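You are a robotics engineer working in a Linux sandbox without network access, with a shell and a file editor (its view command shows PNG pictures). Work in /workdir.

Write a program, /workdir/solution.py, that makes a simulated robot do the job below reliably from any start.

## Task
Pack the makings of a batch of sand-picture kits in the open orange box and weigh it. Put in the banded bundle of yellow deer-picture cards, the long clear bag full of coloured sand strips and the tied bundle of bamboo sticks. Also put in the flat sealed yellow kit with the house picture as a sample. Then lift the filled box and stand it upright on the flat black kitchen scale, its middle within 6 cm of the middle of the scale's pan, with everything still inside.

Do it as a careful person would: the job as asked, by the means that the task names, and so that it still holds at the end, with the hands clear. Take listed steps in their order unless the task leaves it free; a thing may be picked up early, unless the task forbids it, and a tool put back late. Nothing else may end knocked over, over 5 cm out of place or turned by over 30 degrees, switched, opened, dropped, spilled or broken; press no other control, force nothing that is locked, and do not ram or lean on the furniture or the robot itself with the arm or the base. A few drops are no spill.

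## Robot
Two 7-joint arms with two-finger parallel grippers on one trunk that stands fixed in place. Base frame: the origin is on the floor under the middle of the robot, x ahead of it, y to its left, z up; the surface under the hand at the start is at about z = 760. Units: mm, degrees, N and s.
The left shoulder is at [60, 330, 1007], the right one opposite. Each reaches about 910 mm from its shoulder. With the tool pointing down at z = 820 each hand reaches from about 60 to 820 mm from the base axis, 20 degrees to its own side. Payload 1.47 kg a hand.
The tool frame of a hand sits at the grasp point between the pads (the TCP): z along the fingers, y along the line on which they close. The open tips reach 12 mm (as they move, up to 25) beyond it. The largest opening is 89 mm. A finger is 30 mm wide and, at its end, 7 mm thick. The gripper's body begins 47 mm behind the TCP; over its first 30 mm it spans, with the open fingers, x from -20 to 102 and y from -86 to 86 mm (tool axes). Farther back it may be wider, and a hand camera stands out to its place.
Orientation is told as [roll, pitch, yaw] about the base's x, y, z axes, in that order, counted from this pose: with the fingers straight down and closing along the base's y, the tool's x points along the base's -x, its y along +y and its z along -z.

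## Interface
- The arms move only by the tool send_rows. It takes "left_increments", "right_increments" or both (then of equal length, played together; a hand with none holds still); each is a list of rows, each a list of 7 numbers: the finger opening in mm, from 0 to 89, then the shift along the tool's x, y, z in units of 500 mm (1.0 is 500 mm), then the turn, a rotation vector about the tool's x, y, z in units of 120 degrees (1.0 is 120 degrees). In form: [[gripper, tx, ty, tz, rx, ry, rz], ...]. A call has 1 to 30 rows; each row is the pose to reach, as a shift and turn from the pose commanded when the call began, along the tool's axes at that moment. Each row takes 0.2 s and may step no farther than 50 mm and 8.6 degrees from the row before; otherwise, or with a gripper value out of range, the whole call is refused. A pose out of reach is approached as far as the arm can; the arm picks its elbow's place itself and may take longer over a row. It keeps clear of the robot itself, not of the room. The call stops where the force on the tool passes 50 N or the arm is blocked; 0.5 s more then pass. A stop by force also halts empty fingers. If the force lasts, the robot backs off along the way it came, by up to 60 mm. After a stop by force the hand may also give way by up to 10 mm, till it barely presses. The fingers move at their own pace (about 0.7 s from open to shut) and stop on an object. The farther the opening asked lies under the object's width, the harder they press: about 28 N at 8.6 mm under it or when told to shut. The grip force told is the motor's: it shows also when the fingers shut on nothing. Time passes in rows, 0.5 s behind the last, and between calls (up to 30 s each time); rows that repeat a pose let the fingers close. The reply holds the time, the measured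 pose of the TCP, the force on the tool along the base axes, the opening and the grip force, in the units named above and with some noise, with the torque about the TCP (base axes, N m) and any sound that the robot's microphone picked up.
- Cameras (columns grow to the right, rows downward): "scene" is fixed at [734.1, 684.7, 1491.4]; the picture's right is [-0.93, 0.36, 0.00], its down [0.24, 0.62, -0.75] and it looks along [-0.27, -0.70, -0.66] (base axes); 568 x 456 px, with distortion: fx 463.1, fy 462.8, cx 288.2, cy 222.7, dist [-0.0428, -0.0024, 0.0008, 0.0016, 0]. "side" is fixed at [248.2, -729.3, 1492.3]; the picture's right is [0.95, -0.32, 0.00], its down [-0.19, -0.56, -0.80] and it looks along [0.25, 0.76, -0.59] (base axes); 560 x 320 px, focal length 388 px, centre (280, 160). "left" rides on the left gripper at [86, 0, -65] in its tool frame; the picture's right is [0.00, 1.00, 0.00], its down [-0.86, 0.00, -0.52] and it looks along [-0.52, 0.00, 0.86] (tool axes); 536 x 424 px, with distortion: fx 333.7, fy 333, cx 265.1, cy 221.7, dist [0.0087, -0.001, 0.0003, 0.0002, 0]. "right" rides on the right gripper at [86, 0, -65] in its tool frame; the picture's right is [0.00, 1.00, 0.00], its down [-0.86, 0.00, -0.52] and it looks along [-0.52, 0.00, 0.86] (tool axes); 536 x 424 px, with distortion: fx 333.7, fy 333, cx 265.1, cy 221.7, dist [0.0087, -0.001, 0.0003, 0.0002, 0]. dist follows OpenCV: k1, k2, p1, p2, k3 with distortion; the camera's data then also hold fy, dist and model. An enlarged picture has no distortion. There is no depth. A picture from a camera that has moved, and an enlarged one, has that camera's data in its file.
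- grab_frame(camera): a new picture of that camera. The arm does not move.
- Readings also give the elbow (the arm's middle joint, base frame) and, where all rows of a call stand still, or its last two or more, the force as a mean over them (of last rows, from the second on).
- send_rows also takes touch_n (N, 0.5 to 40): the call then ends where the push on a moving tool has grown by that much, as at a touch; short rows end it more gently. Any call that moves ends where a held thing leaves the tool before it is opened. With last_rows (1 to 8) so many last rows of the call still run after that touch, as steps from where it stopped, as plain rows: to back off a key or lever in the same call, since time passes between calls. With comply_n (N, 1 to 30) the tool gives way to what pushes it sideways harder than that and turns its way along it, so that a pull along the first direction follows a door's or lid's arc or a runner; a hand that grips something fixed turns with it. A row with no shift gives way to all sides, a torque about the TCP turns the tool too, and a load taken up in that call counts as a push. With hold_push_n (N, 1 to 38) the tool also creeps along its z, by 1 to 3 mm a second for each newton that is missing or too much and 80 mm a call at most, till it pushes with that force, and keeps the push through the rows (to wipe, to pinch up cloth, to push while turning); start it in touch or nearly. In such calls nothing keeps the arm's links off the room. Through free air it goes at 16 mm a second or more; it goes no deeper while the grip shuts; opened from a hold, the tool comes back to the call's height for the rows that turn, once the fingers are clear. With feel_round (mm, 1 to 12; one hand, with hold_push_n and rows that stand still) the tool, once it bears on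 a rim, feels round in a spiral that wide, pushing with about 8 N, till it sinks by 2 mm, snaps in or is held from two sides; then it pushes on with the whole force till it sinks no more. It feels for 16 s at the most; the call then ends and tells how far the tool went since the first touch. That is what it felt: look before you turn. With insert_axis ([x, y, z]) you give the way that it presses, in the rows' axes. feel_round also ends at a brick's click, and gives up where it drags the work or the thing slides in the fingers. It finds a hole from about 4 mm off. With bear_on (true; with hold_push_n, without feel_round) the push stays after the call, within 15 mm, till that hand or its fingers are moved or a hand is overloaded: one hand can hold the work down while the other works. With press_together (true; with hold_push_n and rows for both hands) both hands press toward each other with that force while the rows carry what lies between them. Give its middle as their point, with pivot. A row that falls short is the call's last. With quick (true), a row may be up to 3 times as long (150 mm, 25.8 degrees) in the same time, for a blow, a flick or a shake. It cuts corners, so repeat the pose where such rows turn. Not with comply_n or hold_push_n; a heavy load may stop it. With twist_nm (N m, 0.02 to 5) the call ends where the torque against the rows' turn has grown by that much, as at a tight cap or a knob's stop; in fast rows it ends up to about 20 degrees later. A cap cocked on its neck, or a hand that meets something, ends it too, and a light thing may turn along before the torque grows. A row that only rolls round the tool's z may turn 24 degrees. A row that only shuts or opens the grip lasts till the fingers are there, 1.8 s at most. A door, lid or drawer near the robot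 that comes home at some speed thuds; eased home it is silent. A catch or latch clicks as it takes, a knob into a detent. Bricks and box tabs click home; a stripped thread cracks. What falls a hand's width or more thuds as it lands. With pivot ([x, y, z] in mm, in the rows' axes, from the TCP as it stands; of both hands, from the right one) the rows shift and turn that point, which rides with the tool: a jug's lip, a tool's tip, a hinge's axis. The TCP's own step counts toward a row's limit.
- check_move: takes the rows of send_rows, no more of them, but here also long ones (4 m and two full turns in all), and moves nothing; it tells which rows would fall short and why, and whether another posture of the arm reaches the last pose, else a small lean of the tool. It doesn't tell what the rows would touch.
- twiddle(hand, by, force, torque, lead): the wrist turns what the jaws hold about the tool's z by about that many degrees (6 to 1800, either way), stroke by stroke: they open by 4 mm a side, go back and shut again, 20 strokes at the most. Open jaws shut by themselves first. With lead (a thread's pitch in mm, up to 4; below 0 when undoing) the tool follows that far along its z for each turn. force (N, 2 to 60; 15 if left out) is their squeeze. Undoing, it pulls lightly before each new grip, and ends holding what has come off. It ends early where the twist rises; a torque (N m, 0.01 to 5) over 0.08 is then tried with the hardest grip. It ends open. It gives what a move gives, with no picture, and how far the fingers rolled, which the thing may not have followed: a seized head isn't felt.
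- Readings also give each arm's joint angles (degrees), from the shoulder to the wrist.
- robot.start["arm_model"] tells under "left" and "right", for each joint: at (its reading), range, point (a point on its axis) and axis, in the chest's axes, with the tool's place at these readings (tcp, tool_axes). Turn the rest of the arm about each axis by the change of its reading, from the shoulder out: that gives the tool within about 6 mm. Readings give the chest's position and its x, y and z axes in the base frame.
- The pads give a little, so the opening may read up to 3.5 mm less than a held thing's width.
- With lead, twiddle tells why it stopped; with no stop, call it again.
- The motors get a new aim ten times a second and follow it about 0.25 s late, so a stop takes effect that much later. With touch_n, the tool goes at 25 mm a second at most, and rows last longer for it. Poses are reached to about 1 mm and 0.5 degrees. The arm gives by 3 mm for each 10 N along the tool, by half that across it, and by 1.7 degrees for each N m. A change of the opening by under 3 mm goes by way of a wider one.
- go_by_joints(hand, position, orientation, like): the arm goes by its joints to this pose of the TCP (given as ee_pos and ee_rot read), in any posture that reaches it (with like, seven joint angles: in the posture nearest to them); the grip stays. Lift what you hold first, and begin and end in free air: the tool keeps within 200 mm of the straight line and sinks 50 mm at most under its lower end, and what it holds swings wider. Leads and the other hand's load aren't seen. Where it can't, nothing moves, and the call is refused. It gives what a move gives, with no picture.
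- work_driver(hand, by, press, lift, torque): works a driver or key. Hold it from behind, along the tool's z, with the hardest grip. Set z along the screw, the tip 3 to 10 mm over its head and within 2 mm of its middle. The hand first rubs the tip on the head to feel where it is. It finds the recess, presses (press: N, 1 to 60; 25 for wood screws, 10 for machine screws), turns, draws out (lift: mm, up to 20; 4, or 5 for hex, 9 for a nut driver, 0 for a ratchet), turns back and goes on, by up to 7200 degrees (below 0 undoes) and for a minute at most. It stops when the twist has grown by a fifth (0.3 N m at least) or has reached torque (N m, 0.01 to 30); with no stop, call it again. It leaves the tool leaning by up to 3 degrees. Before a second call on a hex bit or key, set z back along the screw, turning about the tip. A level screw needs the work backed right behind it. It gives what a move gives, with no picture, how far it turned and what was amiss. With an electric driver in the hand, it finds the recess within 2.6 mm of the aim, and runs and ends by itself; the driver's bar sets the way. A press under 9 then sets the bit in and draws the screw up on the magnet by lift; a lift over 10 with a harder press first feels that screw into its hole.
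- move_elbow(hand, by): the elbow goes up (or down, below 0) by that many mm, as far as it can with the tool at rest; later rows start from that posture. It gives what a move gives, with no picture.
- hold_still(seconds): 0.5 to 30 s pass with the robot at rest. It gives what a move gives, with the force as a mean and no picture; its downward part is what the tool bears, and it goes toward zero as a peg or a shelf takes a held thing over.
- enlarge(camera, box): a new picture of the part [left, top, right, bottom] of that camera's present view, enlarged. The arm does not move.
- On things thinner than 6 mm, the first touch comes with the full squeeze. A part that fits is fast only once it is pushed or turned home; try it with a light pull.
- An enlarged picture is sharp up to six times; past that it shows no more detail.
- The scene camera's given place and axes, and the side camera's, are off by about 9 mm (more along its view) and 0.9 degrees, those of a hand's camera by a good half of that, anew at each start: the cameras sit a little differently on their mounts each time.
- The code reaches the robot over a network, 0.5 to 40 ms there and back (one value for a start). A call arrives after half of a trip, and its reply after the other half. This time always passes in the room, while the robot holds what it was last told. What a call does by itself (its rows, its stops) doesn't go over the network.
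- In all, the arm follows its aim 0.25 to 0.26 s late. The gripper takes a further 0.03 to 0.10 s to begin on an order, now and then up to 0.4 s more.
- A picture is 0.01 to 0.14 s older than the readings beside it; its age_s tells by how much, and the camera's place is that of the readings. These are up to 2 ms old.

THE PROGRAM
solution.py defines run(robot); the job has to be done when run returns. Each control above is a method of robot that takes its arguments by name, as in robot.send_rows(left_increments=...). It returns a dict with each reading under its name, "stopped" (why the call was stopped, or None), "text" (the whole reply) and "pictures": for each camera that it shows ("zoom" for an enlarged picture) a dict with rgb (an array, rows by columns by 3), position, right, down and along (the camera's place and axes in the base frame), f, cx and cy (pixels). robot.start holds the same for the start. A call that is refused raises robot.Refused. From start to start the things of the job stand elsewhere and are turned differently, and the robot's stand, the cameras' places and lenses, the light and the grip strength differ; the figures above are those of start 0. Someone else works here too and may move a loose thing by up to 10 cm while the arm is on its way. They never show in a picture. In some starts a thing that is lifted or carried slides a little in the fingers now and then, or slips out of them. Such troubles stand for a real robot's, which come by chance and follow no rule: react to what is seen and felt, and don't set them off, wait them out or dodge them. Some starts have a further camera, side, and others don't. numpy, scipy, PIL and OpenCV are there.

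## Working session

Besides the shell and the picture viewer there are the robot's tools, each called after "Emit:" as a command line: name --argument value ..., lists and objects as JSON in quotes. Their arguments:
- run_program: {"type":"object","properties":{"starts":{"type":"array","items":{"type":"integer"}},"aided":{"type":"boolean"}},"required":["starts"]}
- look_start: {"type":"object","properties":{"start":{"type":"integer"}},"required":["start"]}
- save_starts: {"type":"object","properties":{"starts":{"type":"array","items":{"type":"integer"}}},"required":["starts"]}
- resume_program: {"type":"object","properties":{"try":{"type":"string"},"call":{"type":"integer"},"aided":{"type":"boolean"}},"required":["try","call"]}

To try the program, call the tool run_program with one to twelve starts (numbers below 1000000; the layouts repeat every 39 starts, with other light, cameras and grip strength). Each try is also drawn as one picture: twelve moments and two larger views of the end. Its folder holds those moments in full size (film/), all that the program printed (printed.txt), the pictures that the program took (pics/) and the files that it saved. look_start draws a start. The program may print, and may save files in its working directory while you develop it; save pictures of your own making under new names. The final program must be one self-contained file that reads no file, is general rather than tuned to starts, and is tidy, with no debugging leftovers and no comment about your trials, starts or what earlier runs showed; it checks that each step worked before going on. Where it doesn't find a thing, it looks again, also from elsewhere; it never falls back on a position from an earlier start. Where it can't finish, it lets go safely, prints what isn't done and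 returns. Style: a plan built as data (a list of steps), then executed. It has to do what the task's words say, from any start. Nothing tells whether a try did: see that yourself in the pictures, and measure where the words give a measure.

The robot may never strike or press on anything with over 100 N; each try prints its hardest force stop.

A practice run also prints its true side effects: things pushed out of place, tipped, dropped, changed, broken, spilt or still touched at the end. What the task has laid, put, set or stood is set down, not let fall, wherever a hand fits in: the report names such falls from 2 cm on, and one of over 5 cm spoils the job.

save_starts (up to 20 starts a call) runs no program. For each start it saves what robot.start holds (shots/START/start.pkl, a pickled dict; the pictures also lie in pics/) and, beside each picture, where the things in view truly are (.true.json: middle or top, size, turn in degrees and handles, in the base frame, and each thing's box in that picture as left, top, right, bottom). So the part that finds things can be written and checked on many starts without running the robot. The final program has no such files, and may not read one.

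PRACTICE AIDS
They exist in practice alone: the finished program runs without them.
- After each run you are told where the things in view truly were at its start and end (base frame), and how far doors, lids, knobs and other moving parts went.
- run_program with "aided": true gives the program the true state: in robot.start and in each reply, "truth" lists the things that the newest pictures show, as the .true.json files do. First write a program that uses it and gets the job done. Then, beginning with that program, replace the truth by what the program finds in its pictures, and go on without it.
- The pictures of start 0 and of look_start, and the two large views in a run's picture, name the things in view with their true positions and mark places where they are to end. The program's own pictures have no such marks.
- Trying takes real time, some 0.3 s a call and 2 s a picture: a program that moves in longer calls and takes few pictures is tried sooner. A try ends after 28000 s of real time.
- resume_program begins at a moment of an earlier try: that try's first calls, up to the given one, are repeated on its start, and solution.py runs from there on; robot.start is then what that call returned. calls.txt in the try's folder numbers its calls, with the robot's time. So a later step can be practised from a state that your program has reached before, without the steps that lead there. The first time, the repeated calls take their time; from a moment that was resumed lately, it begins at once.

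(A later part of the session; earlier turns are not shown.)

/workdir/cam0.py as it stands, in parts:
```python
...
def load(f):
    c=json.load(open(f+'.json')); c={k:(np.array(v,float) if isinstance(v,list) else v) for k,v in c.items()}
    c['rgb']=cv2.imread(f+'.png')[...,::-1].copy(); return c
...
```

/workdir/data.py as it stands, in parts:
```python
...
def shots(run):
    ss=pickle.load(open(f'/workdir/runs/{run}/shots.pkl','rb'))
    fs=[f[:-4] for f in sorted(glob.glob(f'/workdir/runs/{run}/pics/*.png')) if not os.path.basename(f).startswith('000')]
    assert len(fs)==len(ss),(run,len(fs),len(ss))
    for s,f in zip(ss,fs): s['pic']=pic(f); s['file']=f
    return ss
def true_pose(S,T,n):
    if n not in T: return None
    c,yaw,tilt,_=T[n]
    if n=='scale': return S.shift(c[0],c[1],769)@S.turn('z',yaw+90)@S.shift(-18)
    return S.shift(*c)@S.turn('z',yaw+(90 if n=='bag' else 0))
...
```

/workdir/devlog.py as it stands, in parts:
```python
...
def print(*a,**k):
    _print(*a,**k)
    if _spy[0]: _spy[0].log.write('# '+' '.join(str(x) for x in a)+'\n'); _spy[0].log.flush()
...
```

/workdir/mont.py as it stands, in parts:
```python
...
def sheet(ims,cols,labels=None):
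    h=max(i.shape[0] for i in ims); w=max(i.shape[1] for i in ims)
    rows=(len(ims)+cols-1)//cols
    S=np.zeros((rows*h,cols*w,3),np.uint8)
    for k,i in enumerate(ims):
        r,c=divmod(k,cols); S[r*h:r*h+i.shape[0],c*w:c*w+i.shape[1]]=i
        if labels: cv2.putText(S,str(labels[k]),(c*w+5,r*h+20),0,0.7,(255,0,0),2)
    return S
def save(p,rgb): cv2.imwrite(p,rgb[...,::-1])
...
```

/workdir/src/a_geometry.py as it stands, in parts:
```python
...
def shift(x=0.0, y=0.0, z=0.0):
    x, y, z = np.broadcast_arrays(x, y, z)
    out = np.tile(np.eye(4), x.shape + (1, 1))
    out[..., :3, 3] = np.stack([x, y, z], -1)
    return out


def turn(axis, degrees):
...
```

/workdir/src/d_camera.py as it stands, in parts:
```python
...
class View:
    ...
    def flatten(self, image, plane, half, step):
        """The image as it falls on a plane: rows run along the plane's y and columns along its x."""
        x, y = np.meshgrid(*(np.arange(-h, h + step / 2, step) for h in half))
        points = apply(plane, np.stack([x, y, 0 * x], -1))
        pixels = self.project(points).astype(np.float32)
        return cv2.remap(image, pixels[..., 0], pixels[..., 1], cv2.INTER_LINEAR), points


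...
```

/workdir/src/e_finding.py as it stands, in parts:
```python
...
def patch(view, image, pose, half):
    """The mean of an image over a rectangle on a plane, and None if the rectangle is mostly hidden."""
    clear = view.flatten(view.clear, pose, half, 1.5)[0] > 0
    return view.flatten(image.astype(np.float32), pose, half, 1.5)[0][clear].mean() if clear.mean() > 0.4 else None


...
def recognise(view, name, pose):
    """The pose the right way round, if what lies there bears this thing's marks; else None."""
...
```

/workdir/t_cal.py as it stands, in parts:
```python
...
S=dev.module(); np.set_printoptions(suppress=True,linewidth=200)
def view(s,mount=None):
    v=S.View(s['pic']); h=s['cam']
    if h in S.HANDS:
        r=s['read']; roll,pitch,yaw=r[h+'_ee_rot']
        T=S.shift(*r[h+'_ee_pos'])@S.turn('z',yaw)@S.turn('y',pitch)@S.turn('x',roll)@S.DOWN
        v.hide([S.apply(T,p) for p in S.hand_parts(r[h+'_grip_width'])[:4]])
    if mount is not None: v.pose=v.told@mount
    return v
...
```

```bash
cd /workdir && cat src/e_finding.py
```

```text
# ---------------------------------------------------------------- finding the things

WORKSPACE = np.array([[230.0, -560.0], [940.0, 600.0]])
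HOUSE = [[(-31, 5), (-6, 29), (25, 4), (-28, 4)], [(19, 4), (19, -29), (-28, -29)],
         [(-23.6, -29), (-23.6, -7.6), (-11.6, -7.6), (-11.6, -29)],
         [(-4, -5), (12.4, -5), (12.4, -19), (-4, -19), (-4, -5)]]


def ring(length, width, radius, z, trust=1.0, x=0.0):
    """A level rectangle with round corners, as rows of x, y, z and how well this edge shows."""
    angles = np.radians(np.add.outer([0, 90, 180, 270], [0, 22.5, 45, 67.5, 90]))
    signs = np.array([[1, 1], [-1, 1], [-1, -1], [1, -1]])[:, None]
    flat = signs * [length / 2 - radius, width / 2 - radius] + radius * np.stack([np.cos(angles), np.sin(angles)], -1)
    return np.column_stack([flat.reshape(-1, 2) + [x, 0], np.full((20, 2), [z, trust])])


SHAPE = {                                # the coloured part of each thing
    "cards": np.vstack([ring(119, 78, 1, 9), ring(118, 78, 1, -7, 0.4)]),
    "bag": np.vstack([ring(149, 65, 3, 6), ring(141, 60, 3, -2, 0.5)]),
    "sticks": np.vstack([ring(28, 28, 14, 24), ring(22, 22, 11, -28)]),
    "kit": ring(117, 76, 1, -2.5, x=-4.0),
    "box": np.vstack([ring(249, 189, 26, 54.5), ring(249, 189, 26, 49), ring(219, 163, 20, -52, 0.1)]),
    "scale": np.vstack([ring(219, 169, 22, 6), ring(217, 167, 22, -4)]),
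}


def hues(view, low, high, saturation, value=40):
    return ((view.hue - low) % 360 < (high - low) % 360) & (view.saturation > saturation) & (view.value > value)


def pods(view):
    return hues(view, 335, 6, 0.25, 80) | hues(view, 100, 155, 0.22, 70) | hues(view, 205, 240, 0.25, 90)


def disc(radius):
    return cv2.getStructuringElement(cv2.MORPH_ELLIPSE, (2 * max(round(radius), 1) + 1,) * 2)


def colour_mask(view, name):
    if name == "box":
        return hues(view, 10, 31, 0.45, 55)
    if name == "scale":
        return (view.value < 80) & (view.saturation < 0.3)
    if name == "sticks":
        return hues(view, 24, 42, 0.35)
    if name == "bag":
        return pods(view)
    return hues(view, 49, 75, 0.18 if name == "kit" else 0.22, 70)


@dataclass
class Blob:
    """A patch of a thing's colour in a view, with the points of its convex outline that are real edge."""
    view: View
    hull: np.ndarray
    edge: np.ndarray


def along(polygon):
    """Points a pixel apart round a polygon, and the index of the side that each lies on."""
    closed = np.vstack([polygon, polygon[:1]])
    ends = np.concatenate([[0], np.cumsum(np.linalg.norm(np.diff(closed, axis=0), axis=1))])
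    at = np.arange(0, ends[-1], max(1.0, ends[-1] / 3000))
    points = np.column_stack([np.interp(at, ends, closed[:, 0]), np.interp(at, ends, closed[:, 1])])
    return points, np.searchsorted(ends, at, "right") - 1


def sample(image, pixels):
    """The image at these pixels; 0 outside it."""
    x, y = np.round(pixels).astype(int).T
    inside = (x >= 0) & (y >= 0) & (x < image.shape[1]) & (y < image.shape[0])
    return np.where(inside, image[y * inside, x * inside], 0)


def blobs(view, name, hidden):
    """Patches in the view that may be this thing, as far as colour, size and place go."""
    per_mm = view.focal / np.linalg.norm(view.at_height(view.centre, TABLE + 20) - view.eye)
    clear = view.clear & ~hidden
    mask = colour_mask(view, name).astype(np.uint8) & clear
    if name == "bag":
        mask &= ~cv2.dilate(cv2.morphologyEx(mask, cv2.MORPH_OPEN, disc(17 * per_mm)), disc(4)) & 1
    mask = cv2.morphologyEx(mask, cv2.MORPH_OPEN, disc(4 * per_mm if name in ("scale", "box") else 1))
    gap = {"cards": 14, "bag": 9}.get(name, 2)
    count, labels = cv2.connectedComponents(cv2.dilate(mask, disc(gap * per_mm)))
    if name == "bag":
        mask |= hues(view, 42, 56, 0.42, 90) & (labels > 0)
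    away = cv2.distanceTransform(1 - mask, cv2.DIST_L2, 3)
    open_ground = cv2.erode(clear, disc(2))
    found = []
    for label in range(1, count):
        pixels = cv2.findNonZero(mask & (labels == label))
        if len(pixels) < 40:
            continue
        hull = cv2.convexHull(pixels)[:, 0].astype(float)
        flat = view.at_height(hull, TABLE + SIZE[name][2] * 0.7)[:, :2]
        share = cv2.contourArea(flat.astype(np.float32)) / np.prod(SIZE[name][:2])
        if not 0.25 < share < (8 if name == "sticks" else 3.5) or np.any(np.abs(flat.mean(0) - WORKSPACE.mean(0)) > np.diff(WORKSPACE, axis=0) / 2):
            continue
        edge = along(hull)[0]
        edge = edge[(sample(open_ground, edge) > 0) & (sample(away, edge) < (7 * per_mm if name == "bag" else 2))]
        if len(edge) > 20:
            found.append(Blob(view, hull, edge))
    return found


def shape_outline(view, name, pose):
    """The outline that a thing at this pose would have: corners, and how well each side shows."""
    pixels = view.project(apply(pose, SHAPE[name][:, :3]))
    order = cv2.convexHull(pixels.astype(np.float32), returnPoints=False)[:, 0]
    trust = SHAPE[name][order, 3]
    return pixels[order], np.minimum(trust, np.roll(trust, -1))


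def edge_misses(blob, name, pose, every=1):
    """How many pixels each edge point lies outside that outline, and the trust in the side it is at."""
    polygon, trust = shape_outline(blob.view, name, pose)
    normals = unit((np.roll(polygon, -1, 0) - polygon)[:, ::-1] * [1, -1])
    beyond = blob.edge[::every] @ normals.T - np.sum(polygon * normals, -1) - 0.4
    return beyond.max(-1), trust[beyond.argmax(-1)]


def settle(name, seen, start, free=False):
    """The pose near start that best fits the blobs; it keeps its height and slant unless free."""
    def pose(p):
        p = np.concatenate([p, np.zeros(6 - len(p))])
        return shift(*(start[:3, 3] + p[[0, 1, 3]])) @ spin(p[[4, 5, 2]]) @ shift(*-start[:3, 3]) @ start

    def misses(p, scale):
        parts = [edge_misses(blob, name, pose(p), 1 + len(blob.edge) // 120) for blob in seen]
        return np.concatenate([softened(miss, scale) * np.sqrt(trust) for miss, trust in parts] + [p / 30 / scale])

    p = np.zeros(6 if free else 3)
    for scale in (12.0, 3.0, 1.2):
        p = least_squares(lambda q: misses(q - 100, scale), p + 100, diff_step=5e-4, ftol=1e-3, max_nfev=25).x - 100
    return pose(p)


def agreement(blob, name, pose):
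    """The shares of the whole outline and of its visible part that the blob bears out, less any excess."""
    view = blob.view
    miss, trust = edge_misses(blob, name, pose)
    per_mm = view.focal / np.linalg.norm(pose[:3, 3] - view.eye)
    slack = 1.0 + per_mm * {"bag": 2.5, "sticks": 3.0}.get(name, 1.2)
    borne = np.sum(trust * (np.abs(miss) < slack)) - 2 * np.sum(trust * (miss > 2.5 * slack))
    polygon, sides = shape_outline(view, name, pose)
    points, side = along(polygon)
    return borne / sides[side].sum(), borne / (np.sum(sides[side] * sample(view.clear, points)) + 10)


def guesses(blob, name, level):
    """Rough poses for a thing that rests at this level and shows as the blob, perhaps only in part."""
    size = SIZE[name]
    if name == "sticks":
        flat = blob.view.at_height(blob.hull, level + size[2] / 2)
        return [shift(*(flat.min(0) + flat.max(0)) / 2)]
    flat = blob.view.at_height(blob.edge, level + size[2] * 0.85)[:, :2]
    middle, extent, angle = cv2.minAreaRect(flat.astype(np.float32))
    poses = []
    for quarter in (0, 1):
        spare = (np.ptp(SHAPE[name][:, :2], axis=0) - np.roll(extent, quarter)) / 2
        offsets = [[0.0] if abs(s) < 6 else [-s, s] for s in spare]
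        poses += [shift(*middle, level + size[2] / 2) @ turn("z", angle + 90 * quarter) @ shift(x, y)
                  for x in offsets[0] for y in offsets[1]]
    return poses


def patch(view, image, pose, half):
    """The mean of an image over a rectangle on a plane, and None if the rectangle is mostly hidden."""
    clear = view.flatten(view.clear, pose, half, 1.5)[0] > 0
    return view.flatten(image.astype(np.float32), pose, half, 1.5)[0][clear].mean() if clear.mean() > 0.4 else None


def house_contrast(view, pose):
    """How much darker than beside them the kit is where the lines of the house picture belong."""
    lines = np.vstack([polyline(line, 2.0) for line in HOUSE])
    face = view.flatten(view.value, pose @ shift(z=-1.5), (50, 40), 0.5)[0]
    ridges = cv2.morphologyEx(face, cv2.MORPH_BLACKHAT, disc(7)) / (np.median(face) + 1)
    spots = (lines + [50, 40]) / 0.5
    return max(np.median(sample(ridges, spots + [x, y])) for x in range(-4, 5) for y in range(-4, 5))


def recognise(view, name, pose):
    """The pose the right way round, if what lies there bears this thing's marks; else None."""
    ways = [pose, pose @ shift(2 * SHAPE[name][:, 0].mean()) @ turn("z", 180)]
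    top = shift(z=SIZE[name][2] / 2)
    if name == "kit":
        contrasts = [house_contrast(view, way) for way in ways]
        recognise.info=contrasts
        best = ways[int(np.argmax(contrasts))]
        strip = patch(view, pods(view), best @ shift(*KIT_STRIP) @ top, (8, 26))
        return best if max(contrasts) > max(0.05, 2 * min(contrasts)) and (strip is None or strip > 0.15) else None
    if name == "scale":
        lights = [patch(view, view.value > 100, way @ shift(-87) @ top, (7, 20)) or 0.0 for way in ways]
        return ways[int(np.argmax(lights))] if max(lights) > min(lights) + 0.4 else None
    if name == "cards":
        band = patch(view, colour_mask(view, name), pose @ top, (6, 30))
        return pose if band is not None and band < 0.3 else None
    if name == "bag":
        return pose if (patch(view, pods(view), pose @ top, (70, 30)) or 0.0) > 0.2 else None
    return pose


def spot(view, name, hidden, prior=None, level=TABLE):
    """A thing that rests level, from one view: its pose, and the shares of its outline that were seen."""
    best = None
    for blob in blobs(view, name, hidden):
        starts = guesses(blob, name, level)
        starts.sort(key=lambda pose: np.mean(np.abs(softened(edge_misses(blob, name, pose)[0], 5.0))))
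        for start in ([] if prior is None else [prior]) + starts[:3]:
            pose = settle(name, [blob], start)
            whole, visible = agreement(blob, name, pose)
            if visible > 0.4 and (best is None or whole > best[1] + 0.05):
                pose = recognise(view, name, pose)
                best = best if pose is None else (pose, whole, visible)
            if visible > 0.85:
                break
    return best
```

```bash
cd /workdir && cat src/f_job.py; cat build.sh devlog.py devaid.py dev.py data.py t_cal.py t_find.py t_m.py
```

```text
# ---------------------------------------------------------------- the job

ITEMS = ("cards", "bag", "sticks", "kit")


def other_hand(hand):
    return HANDS[1 - HANDS.index(hand)]


def plan_box_grasps(box, goal, contents, others):
    found = []
    for hand in HANDS:
        for wall in (0, 180):
            for flip in (0, 180):
                for way_round in (0, 180):
                    def tools(p):
                        return (turn("z", wall) @ shift(p[:, 0], SIZE["box"][1] / 2 - BOX_LIP / 2, SIZE["box"][2] / 2 - 12)
                                @ turn("z", flip) @ turn("y", p[:, 1]) @ DOWN)
                    end = goal @ turn("z", way_round)

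                    def parts(p):
                        tool = box.pose @ tools(p)
                        margin = np.minimum(comfort(hand, tool), comfort(hand, end @ tools(p)))
                        margin = np.minimum(margin, comfort(hand, shift(z=70) @ tool) + 5)
                        margin = np.minimum(margin, comfort(hand, shift(z=70) @ end @ tools(p)) + 5)
                        for other in others + contents:
                            margin = np.minimum(margin, block_gap(tool, hand_points(34.0), other.pose, other.size) + 4)
                        return margin, -0.1 * np.abs(p).sum(-1) - 0.02 * abs(wrap(heading(end) - heading(box.pose)))
                    p, score, margin = best_of(parts, [(-40, 40), (-30, 30)], 300)
                    found.append((Grasp(hand, tools(p[None])[0], BOX_LIP, margin, score), end))
    return sorted(found, key=lambda g: -g[0].score)


class Job:
    def __init__(self, robot):
        self.robot = robot
        self.arms = Arms(robot)
        self.things = {}
        self.packed = []

    def look(self, hand, name):
        raise NotImplementedError

    def inspect(self, hand, name, reach, twist=None):
        self.arms.go(hand, view_pose(hand, self.things[name].pose[:3, 3], reach, twist))
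        return self.look(hand, name)

    def watch_post(self, hand):
        target = self.things["box"].pose[:3, 3]
        return view_pose(hand, target, 580, None, 48, -SIDE[hand] * 62)

    def contents(self):
        return [self.things[name] for name in self.packed]

    def around(self, thing):
        return [t for t in self.things.values() if t.name not in (thing.name, "box")]

    def survey(self, _):
        for hand in HANDS:
            s = SIDE[hand]
            self.arms.go(other_hand(hand), shift(330, -s * 480, 1080) @ turn("z", -s * 60) @ DOWN)
            for x, y, reach, twist, slant, towards in [(620, 130, 560, 50, 10, 0), (480, 150, 420, 130, 10, 0), (480, 150, 420, 215, 10, 0), (560, 200, 480, 290, 10, 0)]:
                self.arms.go(hand, view_pose(hand, (x, s * y, TABLE), reach, s * twist, slant, towards))
                self.look(hand, None)

    def pack(self, name):
        arms = self.arms
        thing, box = self.things[name], self.things["box"]
        grasps = plan_grasps(thing, box, self.contents(), self.around(thing))
        if not grasps or grasps[0].margin < 0:
            raise Trouble("no grasp")
        hand = grasps[0].hand
        arms.go(other_hand(hand), self.watch_post(other_hand(hand)))
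        thing = self.inspect(hand, name, 310, split(thing.pose @ grasps[0].tool)[0])
        if thing.lies_in(box):
            self.packed.append(name)
            return
        box = self.look(other_hand(hand), "box")
        for grasp in plan_grasps(thing, box, self.contents(), self.around(thing)):
            if grasp.hand != hand or grasp.margin < 0:
                continue
            tool = thing.pose @ grasp.tool
            top = raised(tool, thing.bottom)
            place = plan_place(thing, grasp, box, self.contents())[0] @ grasp.tool
            over = shift(z=top[2, 3] - place[2, 3]) @ place
            whole = arms.way(hand, top) + straight(top, tool, 60) + straight(tool, top, 60) + sweep(hand, top, over) + straight(over, place, 60)
            if arms.can_follow(hand, whole):
                break
            print("  refused by check", grasp.p.round())
        else:
            raise Trouble("no grasp")
        print("  grasp", hand, grasp.p.round(), round(float(grasp.margin), 1))
        self.take(thing, grasp)
        self.lay_in(thing, grasp)
        self.packed.append(name)
        self.inspect(hand, "box", 420)

    def take(self, thing, grasp):
        arms, hand = self.arms, grasp.hand
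        tool = thing.pose @ grasp.tool
        arms.jaws[hand] = grasp.opening
        top, hover = raised(tool, thing.bottom), shift(z=min(thing.size[2], 38) + 20) @ tool
        arms.run(hand, arms.way(hand, top) + straight(top, hover, 25))
        seen = self.look(hand, thing.name)
        if distance(seen.pose, thing.pose) > 4:
            raise Trouble("it moved")
        if thing.name == "kit":
            lift = tip_reach(grasp.width) - tip_reach(grasp.opening)
            arms.feel(hand, shift(z=4) @ tool, 3)
            touched = arms.feel(hand, shift(z=-lift - 5) @ tool, 2.5, 1.0)
            if not touched or abs(arms.pose(hand)[2, 3] + lift - tool[2, 3]) > 2.5:
                raise Trouble("the fingertips did not land on the kit")
            tool = shift(z=arms.pose(hand)[2, 3] + lift - tool[2, 3]) @ tool
            arms.run(hand, [tool] * 2)
        else:
            arms.feel(hand, tool, 3)
            if arms.pose(hand)[2, 3] > tool[2, 3] + 4:
                raise Trouble("the fingers met something")
        self.look(hand, None)
        arms.grip(hand, grasp.width - 16)
        if not arms.squeezes(hand) or abs(arms.width(hand) - grasp.width + 2) > 5:
            raise Trouble("missed")
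        arms.run(hand, straight(arms.pose(hand), raised(tool, thing.bottom), 18))
        self.look(hand, None)

    def lay_in(self, thing, grasp):
        arms, hand = self.arms, grasp.hand
        for _ in range(5):
            box = self.things["box"]
            pose, margin = plan_place(thing, grasp, box, self.contents())
            place = pose @ grasp.tool
            over = shift(z=CARRY + np.abs(pose[2, :3]) @ thing.size / 2 - pose[2, 3]) @ place
            arms.run(hand, arms.way(hand, over, 0, step=28, swing=5.5))
            self.look(hand, None)
            if distance(self.look(other_hand(hand), "box").pose, box.pose) > 3:
                continue
            arms.feel(hand, shift(z=8) @ place, 3)
            if arms.pose(hand)[2, 3] < place[2, 3] + 11:
                arms.feel(hand, shift(z=-6) @ place, 2.5, 2)
            print("  placed at", round(arms.pose(hand)[2, 3] - place[2, 3], 1), "margin", round(float(margin), 1))
            self.look(other_hand(hand), None)
            if arms.pose(hand)[2, 3] < place[2, 3] + 12:
                break
            arms.run(hand, straight(arms.pose(hand), over, 18))
            self.look(other_hand(hand), "box")
        else:
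            raise Trouble("cannot lay it in")
        arms.grip(hand, grasp.release)
        self.things[thing.name] = Thing(thing.name, shift(*pose[:3, 3]) @ turn("z", heading(pose)), thing.size)
        arms.run(hand, straight(arms.pose(hand), over, 14))

    def weigh(self, _):
        arms = self.arms
        arms.go("left", shift(330, 480, 1080) @ turn("z", 60) @ DOWN)
        scale = self.inspect("right", "scale", 400)
        box = self.inspect("right", "box", 420)
        goal = scale.pose @ shift(PAN_OFFSET + 10, 0, (scale.size[2] + box.size[2]) / 2) @ turn("z", 90)
        grasp, end = plan_box_grasps(box, goal, self.contents(), [])[0]
        hand = grasp.hand
        print("  box grasp", hand, grasp.margin, grasp.tool[:3, 3])
        arms.go(other_hand(hand), self.watch_post(other_hand(hand)))
        tool = box.pose @ grasp.tool
        arms.jaws[hand] = 34.0
        arms.run(hand, arms.way(hand, shift(z=70) @ tool))
        self.look(hand, None)
        if distance(self.look(other_hand(hand), "box").pose, box.pose) > 4:
            raise Trouble("it moved")
        if arms.feel(hand, tool, 3):
            raise Trouble("the fingers met something")
        arms.grip(hand, 0)
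        top = shift(z=70) @ tool
        arms.run(hand, straight(arms.pose(hand), top, 8))
        self.look(other_hand(hand), None)
        arms.run(hand, sweep(hand, top, shift(z=52) @ end @ grasp.tool, 20, 4))
        self.look(other_hand(hand), None)
        arms.feel(hand, shift(z=-5) @ end @ grasp.tool, 7, 2.5)
        arms.grip(hand, 34)
        arms.run(hand, straight(arms.pose(hand), shift(z=80) @ arms.pose(hand), 14))
        self.inspect(hand, "scale", 480)

    def recover(self):
        arms = self.arms
        for hand in HANDS:
            if arms.pose(hand)[2, 3] < SAFE:
                if arms.squeezes(hand):
                    print("  still holding!")
                    arms.grip(hand, arms.width(hand) + 10)
                arms.follow(hand, straight(arms.pose(hand), shift(z=SAFE - arms.pose(hand)[2, 3]) @ arms.pose(hand), 20))
        self.look("left", None)


def run(robot):
    job = Job(robot)
    for action, name, words in PLAN:
        print(words)
        for attempt in range(3):
            try:
                getattr(job, action)(name)
                break
            except Trouble as trouble:
                print("  trouble:", trouble)
                job.recover()
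#!/bin/bash
cd /workdir; python3 -c "import dev; print(dev.source(),end='')" > solution.py
for f in "$@"; do cat $f >> solution.py; done
python3 -m py_compile solution.py && wc -l solution.py

# ================= development harness =================
import pickle as _pk
_NAMES={'card bundle':'cards','bag of sand strips':'bag','stick bundle':'sticks','stiff sealed kit':'kit','orange delivery box':'box','kitchen scale pan':'scale'}
class _Spy:
    def __init__(s,robot):
        s._r=robot; s.start=robot.start; s.Refused=robot.Refused; s.T={}; s.log=open('log.txt','w'); s.n=0; s.last=dict(robot.start); s.shots=[]; s._upd(robot.start)
    def _upd(s,o):
        ch=[]
        seen=set()
        for t in o.get('truth') or []:
            n=_NAMES.get(t['name'])
            if not n or (n=='kit' and t['centre'][0]>870 and t['centre'][1]<-80 and t['yaw']==0 and t['centre'][2]==768): continue
            v=(t.get('centre') or t.get('top'),t['yaw'],t.get('tilt',0),t.get('foot_top_z'))
            old=s.T.get(n)
            if old is None or np.abs(np.array(old[0])-v[0]).max()>1.5 or abs(wrap(old[1]-v[1]))>1.5 or abs(old[2]-v[2])>1.5:
                ch.append(f"{n}{[int(x) for x in v[0]]}y{v[1]:.0f}t{v[2]}".replace(' ',''))
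            s.T[n]=v
        return ch
    def __getattr__(s,name):
        def f(**kw):
            o=getattr(s._r,name)(**kw); s.n+=1
            ch=s._upd(o)
            if 'left_ee_pos' in o: s.last.update(o)
            hs=[h for h in HANDS if h+'_increments' in kw or kw.get('hand')==h]
            line=f"{s.n} {name[:5]} "
            if name in('send_rows','go_by_joints'):
                for h in hs:
                    line+=f"t{o['t']} {h[0]} n{len(kw.get(h+'_increments',[]))} {'touch ' if 'touch_n' in kw else ''}{o[h+'_ee_pos']} {o[h+'_ee_rot']} F{o[h+'_wrist_force']} w{o[h+'_grip_width']} f{o[h+'_finger_force']} q{[int(q) for q in o[h+'_joint angles']]}".replace(', ',',')
                if o['stopped']: line+=' STOP '+o['stopped'][:75]
                extra=[l for l in o['text'].split('\n') if not l.startswith(('t:','left_','right_','chest','stopped','left joints','right joints'))]
                if extra: line+=' | '+' | '.join(extra)[:200]
            elif name=='check_move': line+=o['text'][:200]
            elif name in('grab_frame','enlarge'):
                line+=kw['camera']
                s.shots.append(dict(n=s.n,cam=kw['camera'],truth=dict(s.T),read={k:v for k,v in s.last.items() if k.startswith(('left_','right_'))}))
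                _pk.dump(s.shots,open('shots.pkl','wb'))
            s.log.write(line+(' >> '+' '.join(ch) if ch else '')+'\n'); s.log.flush()
            return o
        return f
    def thing(s,n):
        c,yaw,tilt,_=s.T[n]
        if n=='scale': return Thing(n,shift(c[0],c[1],769)@turn('z',yaw+90)@shift(-18),SIZE[n])
        return Thing(n,shift(*c)@turn('z',yaw+(90 if n=='bag' else 0)),SIZE[n])
_print=print
_spy=[None]
def print(*a,**k):
    _print(*a,**k)
    if _spy[0]: _spy[0].log.write('# '+' '.join(str(x) for x in a)+'\n'); _spy[0].log.flush()
_run=run
def run(robot):
    _spy[0]=_Spy(robot); _run(_spy[0])
def _look(self,hand,name):
    self.robot.grab_frame(camera=hand)
    for n in self.robot.T:
        if n not in self.packed: self.things[n]=self.robot.thing(n)
    return self.things.get(name)
Job.look=_look
"""helpers for offline work"""
import json,glob,pickle,sys,types,numpy as np
NAMES={'card bundle':'cards','bag of sand strips':'bag','stick bundle':'sticks','stiff sealed kit':'kit','orange delivery box':'box','kitchen scale pan':'pan'}
def source(parts=None):
    return '\n\n'.join(open(f).read() for f in sorted(glob.glob('/workdir/src/*.py')))
def module():
    m=types.ModuleType('sol'); sys.modules['sol']=m; exec(compile(source(),'sol','exec'),m.__dict__); return m
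def truth_poses(S,things):
    out={}
    for t in things:
        n=NAMES.get(t['name'])
        if n is None or (n=='kit' and t['centre'][0]>880 and t['centre'][1]<-100 and t['centre'][2]>766): continue
        if n=='pan':
            out['scale']=S.shift(t['top'][0],t['top'][1],769)@S.turn('z',t['yaw']+90)@S.shift(-18)
        else:
            out[n]=S.shift(*t['centre'])@S.turn('z',t['yaw']+(90 if n=='bag' else 0))
    return out
def layout(S,s):
    th=[]
    for f in glob.glob(f'/workdir/shots/{s}/pics/*.true.json'): th+=json.load(open(f))['things']
    return truth_poses(S,th)
import json,glob,pickle,numpy as np,cv2,os
def pic(f):
    c=json.load(open(f+'.json')); c['rgb']=cv2.imread(f+'.png')[...,::-1].copy(); return c
def shots(run):
    ss=pickle.load(open(f'/workdir/runs/{run}/shots.pkl','rb'))
    fs=[f[:-4] for f in sorted(glob.glob(f'/workdir/runs/{run}/pics/*.png')) if not os.path.basename(f).startswith('000')]
    assert len(fs)==len(ss),(run,len(fs),len(ss))
    for s,f in zip(ss,fs): s['pic']=pic(f); s['file']=f
    return ss
def true_pose(S,T,n):
    if n not in T: return None
    c,yaw,tilt,_=T[n]
    if n=='scale': return S.shift(c[0],c[1],769)@S.turn('z',yaw+90)@S.shift(-18)
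    return S.shift(*c)@S.turn('z',yaw+(90 if n=='bag' else 0))
RUNS=sorted(os.path.basename(d) for d in glob.glob('/workdir/runs/014_*'))+['009_start9']
import dev,data,numpy as np,time,pickle
S=dev.module(); np.set_printoptions(suppress=True,linewidth=200)
def view(s,mount=None):
    v=S.View(s['pic']); h=s['cam']
    if h in S.HANDS:
        r=s['read']; roll,pitch,yaw=r[h+'_ee_rot']
        T=S.shift(*r[h+'_ee_pos'])@S.turn('z',yaw)@S.turn('y',pitch)@S.turn('x',roll)@S.DOWN
        v.hide([S.apply(T,p) for p in S.hand_parts(r[h+'_grip_width'])[:4]])
    if mount is not None: v.pose=v.told@mount
    return v
if __name__=='__main__':
    M={}
    for run in data.RUNS:
        ss=data.shots(run)
        for h in S.HANDS:
            t=time.time()
            vs=[view(s) for s in ss if s['cam']==h][:4]
            M[run,h]=S.calibrate(vs); print(run,h,*S.calibrate.info,round(time.time()-t,1))
    pickle.dump(M,open('mounts.pkl','wb'))
import dev,data,numpy as np,cv2,sys,pickle,time
from t_cal import S,view
from multiprocessing import Pool
M=pickle.load(open('mounts.pkl','rb'))
names=sys.argv[1].split(',') if len(sys.argv)>1 else list(S.SIZE)
def one(run):
    out=[]
    for s in data.shots(run):
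        v=view(s,M[run,s['cam']]); tag=s.get('tag') or 'survey'
        for name in names:
            P=data.true_pose(S,s['truth'],name)
            hidden=np.zeros_like(v.clear)
            if name!='box':
                hidden=cv2.dilate(v.silhouette(S.apply(data.true_pose(S,s['truth'],'box'),S.SHAPE['box'][:,:3])),S.disc(3))
            pts,_=S.along(S.shape_outline(v,name,P)[0]); vis=S.sample(v.clear&~hidden,pts).mean()
            t=time.time(); r=S.spot(v,name,hidden,P@S.shift(1,1) if tag=='hover '+name else None); t=time.time()-t
            if r is None: out.append((run,s['file'][-9:],name,tag,vis,None,None,None,t)); continue
            d=S.inv(P)@r[0]; per=360 if name in('kit','scale') else 180
            e=np.r_[d[:2,3],0 if name=='sticks' else S.wrap(S.heading(d),per),(r[0]-P)[:2,3],(P[:2,3]-v.eye[:2])/(v.eye[2]-P[2,3])]
            out.append((run,s['file'][-9:],name,tag,vis,e,r[1],r[2],t))
    return out
if __name__=='__main__':
    R=sum(Pool(2).map(one,data.RUNS[:-1]),[])
    pickle.dump(R,open('find.pkl','wb'))
    for name in names:
        rs=[r for r in R if r[2]==name]
        print(name,'time',np.mean([r[8] for r in rs]).round(2),'well visible',sum(r[4]>.9 for r in rs),'missed',[(r[0][9:],r[1],r[3]) for r in rs if r[4]>.9 and r[5] is None][:12])
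        for lab,sel in (('whole>.7',lambda r:r[6]>.7),('.5-.7',lambda r:.5<r[6]<=.7),('<.5',lambda r:r[6]<=.5),('inspect',lambda r:r[3] in('inspect '+name,name)),('hover/watch',lambda r:r[3]==('watch' if name=='box' else 'hover '+name))):
            q=[r for r in rs if r[5] is not None and sel(r)]
            if not q: continue
            E=np.array([r[5] for r in q]); d=np.hypot(E[:,0],E[:,1])
            print('   ',lab,len(q),'median',np.median(E,0)[:3].round(1),'d50/90/max',np.percentile(d,[50,90,100]).round(1),'yaw',np.percentile(np.abs(E[:,2]),[50,90,100]).round(1),'whole/vis min',min(r[6] for r in q).round(2),min(r[7] for r in q).round(2), [(r[0][9:],r[1]) for r,x in zip(q,d) if x>6][:4])
import dev,data,numpy as np,cv2,sys,pickle
from t_cal import S,view
from mont import sheet,save
M=pickle.load(open('mounts.pkl','rb'))
ims=[]
name=sys.argv[1]
for a in sys.argv[2:]:
    st,n=a.split(':'); run=[r for r in data.RUNS if r.endswith('start'+st)][0]
    s=[s for s in data.shots(run) if s['file'].split('/')[-1].startswith(n)][0]
    v=view(s,M[run,s['cam']]); hidden=np.zeros_like(v.clear)
    if name!='box': hidden=cv2.dilate(v.silhouette(S.apply(data.true_pose(S,s['truth'],'box'),S.SHAPE['box'][:,:3])),S.disc(3))
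    im=np.clip(v.rgb,0,255).astype(np.uint8); m=S.colour_mask(v,name); im[m]=im[m]//2+np.array([0,0,120],np.uint8); im[(v.clear&~hidden)==0]//=2
    for b in S.blobs(v,name,hidden):
        x,y=b.edge.round().astype(int).T; im[y,x]=(255,0,0)
    r=S.spot(v,name,hidden); print(a,None if r is None else np.round(r[1:],2),getattr(S.recognise,'info',None))
    if r: cv2.polylines(im,[S.shape_outline(v,name,r[0])[0].round().astype(np.int32)],True,(0,255,0),1)
    ims.append(im)
save('v/a.png',sheet(ims,3))
```

View /workdir/start0/pics/000_scene.png

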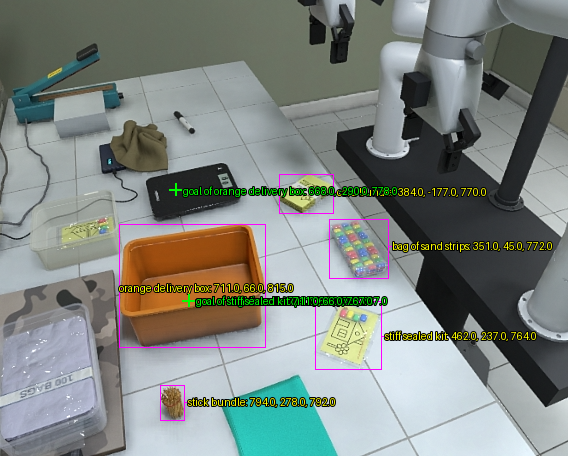

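```bash
cd /workdir && cat mont.py sh.py x_data.py; ls runs; cat > t_s.py <<'E'
import dev,data,numpy as np,cv2,sys,pickle
from t_cal import S,view
from mont import sheet,save
M=pickle.load(open('mounts.pkl','rb'))
ims=[]
for run in data.RUNS[:-1]:
    for s in data.shots(run):
        if s.get('tag') in('scale','inspect scale'):
            v=view(s,M[run,s['cam']]); P=data.true_pose(S,s['truth'],'scale')
            f=v.flatten(v.rgb,P@S.shift(z=9),(130,100),0.8)[0]
            top=S.shift(z=9)
            l=[S.patch(v,v.value>100,w@S.shift(-87)@top,(7,20)) for w in (P,P@S.turn('z',180))]
            print(run,l,S.patch(v,v.value,P@top,(30,30)))
            ims.append(np.clip(f,0,255).astype(np.uint8))
save('v/a.png',sheet(ims,4))
E
OMP_NUM_THREADS=1 python3 t_s.py
```

```text
import sys,pickle,numpy as np,cv2
def sheet(ims,cols,labels=None):
    h=max(i.shape[0] for i in ims); w=max(i.shape[1] for i in ims)
    rows=(len(ims)+cols-1)//cols
    S=np.zeros((rows*h,cols*w,3),np.uint8)
    for k,i in enumerate(ims):
        r,c=divmod(k,cols); S[r*h:r*h+i.shape[0],c*w:c*w+i.shape[1]]=i
        if labels: cv2.putText(S,str(labels[k]),(c*w+5,r*h+20),0,0.7,(255,0,0),2)
    return S
def save(p,rgb): cv2.imwrite(p,rgb[...,::-1])
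if __name__=='__main__':
    cam=sys.argv[1]; ss=[int(a) for a in sys.argv[3:]]
    ims=[pickle.load(open(f'shots/{s}/start.pkl','rb'))['pictures'][cam]['rgb'] for s in ss]
    save(sys.argv[2],sheet(ims,3,ss))
import sys,cv2,numpy as np,os
from mont import sheet
out=sys.argv[1]; cols=int(sys.argv[2]); fs=sys.argv[3:]
sc=float(os.environ.get('SC',1))
ims=[cv2.imread(f) for f in fs]
if sc!=1: ims=[cv2.resize(i,None,fx=sc,fy=sc,interpolation=cv2.INTER_AREA) for i in ims]
cv2.imwrite(out,sheet(ims,cols,[os.path.basename(f)[:-4] for f in fs]))

def run(robot):
    robot=_spy[0]=_Spy(robot)
    job=Job(robot); arms=job.arms
    def mark(s): robot.shots[-1]['tag']=s; _pk.dump(robot.shots,open('shots.pkl','wb'))
    job.survey(None)
    for name in ITEMS:
      try:
        thing,box=job.things[name],job.things['box']
        grasps=plan_grasps(thing,box,[],job.around(thing))
        if not grasps or grasps[0].margin<0: continue
        g=grasps[0]; hand=g.hand; o=other_hand(hand)
        arms.go(o,job.watch_post(o))
        tool=thing.pose@g.tool
        job.inspect(hand,name,310,split(tool)[0]); mark('inspect '+name)
        arms.jaws[hand]=g.opening
        top,hover=raised(tool,thing.bottom),shift(z=min(thing.size[2],38)+20)@tool
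        arms.run(hand,arms.way(hand,top)+straight(top,hover,25))
        job.look(hand,None); mark('hover '+name)
        arms.jaws[hand]=89
        if name in('cards','kit'):
            job.inspect(hand,'box',420); mark('box')
            job.look(o,None); mark('watch')
        else: arms.go(hand,shift(z=50)@top)
      except Trouble as e: _print(name,e)
    arms.go("left", shift(330, 480, 1080) @ turn("z", 60) @ DOWN)
    job.inspect('right','scale',400); mark('scale')
003_start0
004_start3
005_start3
006_start3
007_start9
008_start9
009_start9
010_start2
010_start3
010_start4
010_start6
010_start7
010_start9
011_start10
011_start11
011_start12
011_start14
011_start15
011_start16
011_start3
011_start9
012_start11
012_start2
013_start14
013_start15
014_start0
014_start1
014_start13
014_start17
014_start20
014_start23
014_start27
014_start29
014_start32
014_start5
014_start0 [np.float32(0.7715367), np.float32(0.37665668)] 40.510063
014_start1 [np.float32(0.7277623), np.float32(0.35049874)] 40.001514
014_start13 [np.float32(0.72836214), np.float32(0.37035435)] 40.420662
014_start17 [np.float32(0.88907295), np.float32(0.4425886)] 44.128536
014_start20 [np.float32(0.8177246), np.float32(0.39640066)] 41.417973
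014_start23 [np.float32(0.7356271), np.float32(0.36876395)] 41.321053
014_start27 [np.float32(0.79024833), np.float32(0.4050049)] 42.30303
014_start29 [np.float32(0.73172086), np.float32(0.35411203)] 42.23109
014_start32 [np.float32(0.8629395), np.float32(0.4080985)] 42.448776
014_start5 [np.float32(0.790196), np.float32(0.38581544)] 42.448437
```

View /workdir/v/a.png

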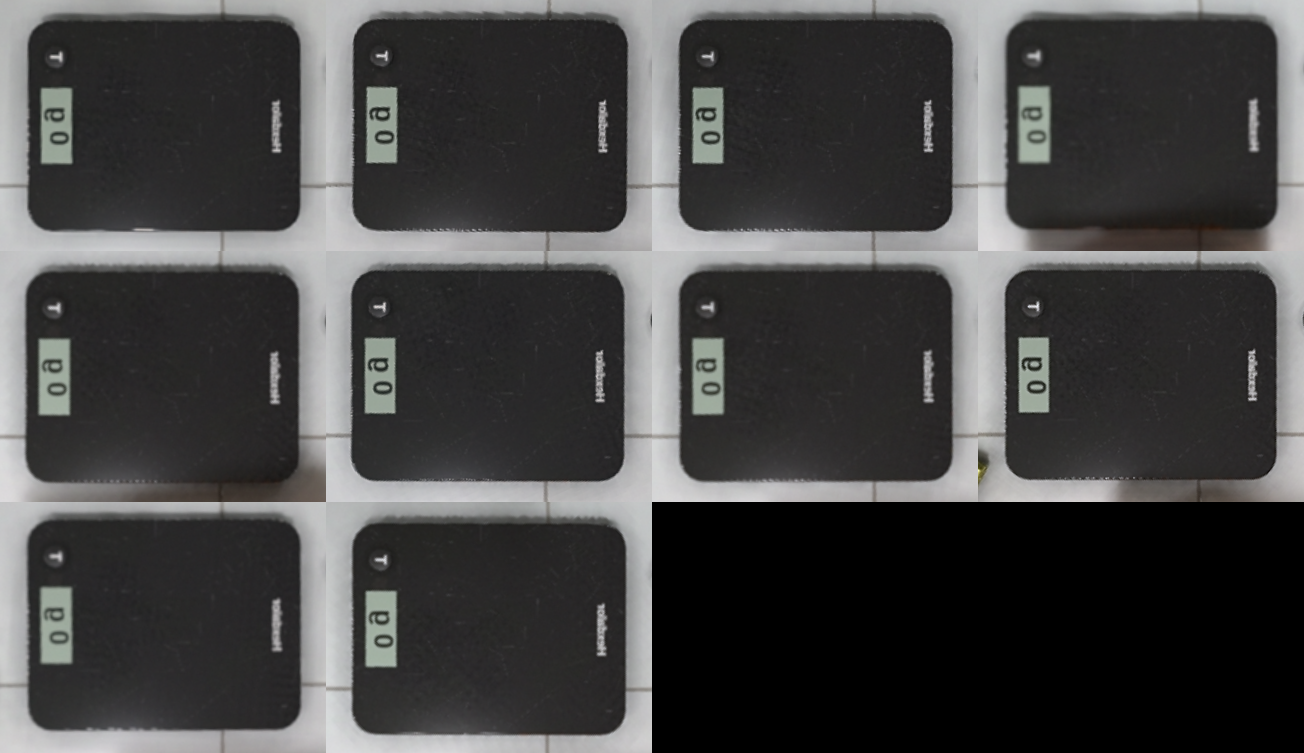

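```bash
cd /workdir && python3 - <<'E'
s=open('src/e_finding.py').read()
s=s.replace("way @ shift(-87) @ top, (7, 20))","way @ shift(-86) @ top, (11, 28))").replace("(view.value < 80) & (view.saturation < 0.3)","(view.value < 64) & (view.saturation < 0.3)")
s=s.replace("        recognise.info=contrasts\n","")
open('src/e_finding.py','w').write(s)
E
OMP_NUM_THREADS=1 python3 t_find.py scale; for r in 010_start2 010_start3 010_start4 010_start6 010_start7 010_start9 009_start9; do echo $r $(ls runs/$r/pics/*.png | wc -l); done; cut -c1-150 runs/010_start4/log.txt | grep -n "grab\|#" | awk '{printf "%s; ", $0}' | cut -c1-1500
```

```text
scale time 0.03 well visible 36 missed []
    whole>.7 35 median [ 1.  -0.5  0.1] d50/90/max [1.5 4.2 6.8] yaw [0.1 0.3 0.5] whole/vis min 0.71 0.75 [('1', '019_right')]
    .5-.7 9 median [ 1.7 -0.  -0.1] d50/90/max [2.7 5.  5.4] yaw [0.4 0.6 0.6] whole/vis min 0.5 0.57 []
    <.5 23 median [-0.5 -1.  -0.2] d50/90/max [  2.5   6.4 355.7] yaw [  0.6  91.1 179.8] whole/vis min 0.2 0.41 [('1', '032_right'), ('17', '022_right'), ('23', '/004_left'), ('5', '/004_left')]
    inspect 10 median [ 0.5 -0.8  0.1] d50/90/max [1.3 1.6 2.9] yaw [0.1 0.3 0.3] whole/vis min 0.5 0.49 []
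010_start2 10
010_start3 10
010_start4 10
010_start6 10
010_start7 9
010_start9 10
009_start9 66
4:4 grab_ left; 19:19 grab_ left; 21:21 grab_ left; 36:36 grab_ left; 38:38 grab_ left; 53:53 grab_ left; 
```

```bash
cd /workdir && grep -n "grab\|^#" runs/009_start9/log.txt | cut -c1-110 | awk -F: '{ $1=""; printf "%s;", $0}' | sed 's/grab_ //g' | cut -c1-3500; ls runs/009_start9/pics/*.png | xargs -n1 basename | tr '\n' ' '
```

```text
 # find the things; 3 left; 5 left; 7 left; 9 left; 13 right; 15 right; 17 right; 19 right; # put the bundle of deer cards in the box; 23 right; 24 left; #   grasp right [  0.   6.  -4.  17.   7.  -1. -41.   0.   0.] 11.0; 27 right; 29 right; 32 right; 34 right; 35 left; #   placed at 1.5 margin 10.0; 38 left; 42 right; # put the bag of sand strips in the box; 46 left; 47 right; #   grasp left [   0.   19.   35.   21.    8.   -0. -180.    0.   -3.] 5.3; 50 left; 52 left; #   trouble  the left arm stopped in row 8 (left hand)  the held thing left the tool; the commanded pose is; 56 left; 60 right; 61 left; #   grasp right [  0.  17.  35.  21.  19. -15.  18.   1.  -2.] 5.2; 64 right; 66 right; 69 right; 72 right; 73 left; #   placed at 4.6 margin 9.9; 76 left; 80 right; # put the bundle of bamboo sticks in the box; 83 left; 84 right; #   grasp left [-89.  -6.   0.  35. -35. -55. 176.   0.   0.] 10.0; 87 left; 89 left; 92 left; 94 left; 95 right; #   placed at 1.3 margin 10.1; 98 right; 102 left; # put the sealed house kit in the box; 106 right; 107 left; #   grasp right [  0.   0.   0.   0.  11.  12. 170.   0.  -0.] 13.6; 110 right; 114 right; #   trouble  the right arm stopped in row 8 (right hand)  the held thing left the tool; the commanded pose; 118 left; 120 right; 121 left; #   grasp right [  0.   0.   0.   0.  11.  12. 170.   0.  -0.]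 13.6; 124 right; 128 right; #   trouble  the right arm stopped in row 10 (right hand)  the held thing left the tool; the commanded pos; 132 left; 134 right; 135 left; #   grasp right [  0.   0.   0.   0.  11.  12. 170.   0.  -0.] 13.6; 138 right; 142 right; #   trouble  the right arm stopped in row 8 (right hand)  the held thing left the tool; the commanded pose; 146 left; # stand the filled box on the scale; 150 right; 152 right; #   box grasp right 11.603658676147461 [ 2.92288463e-02 -9.00000000e+01  4.30000000e+01]; 156 right; 157 left; 161 left; 163 left; 168 right;
000_left.png 000_right.png 000_scene.png 000_side.png 004_left.png 006_left.png 009_left.png 011_left.png 016_right.png 019_right.png 022_right.png 024_right.png 030_right.png 031_left.png 034_right.png 037_right.png 040_right.png 043_right.png 044_left.png 048_left.png 053_right.png 059_left.png 060_right.png 063_left.png 066_left.png 071_left.png 076_right.png 077_left.png 081_right.png 083_right.png 087_right.png 091_right.png 092_left.png 096_left.png 101_right.png 105_left.png 106_right.png 109_left.png 111_left.png 115_left.png 117_left.png 118_right.png 122_right.png 126_left.png 131_right.png 132_left.png 136_right.png 140_right.png 145_left.png 147_right.png 148_left.png 151_right.png 156_right.png 160_left.png 162_right.png 163_left.png 167_right.png 171_right.png 175_left.png 180_right.png 182_right.png 187_right.png 188_left.png 193_left.png 195_left.png 201_right.png 
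```

```bash
cd /workdir && P=runs/009_start9/pics; python3 sh.py v/a.png 3 $P/053_right.png $P/101_right.png $P/126_left.png $P/182_right.png $P/043_right.png $P/044_left.png
```

```text
(no output)
```

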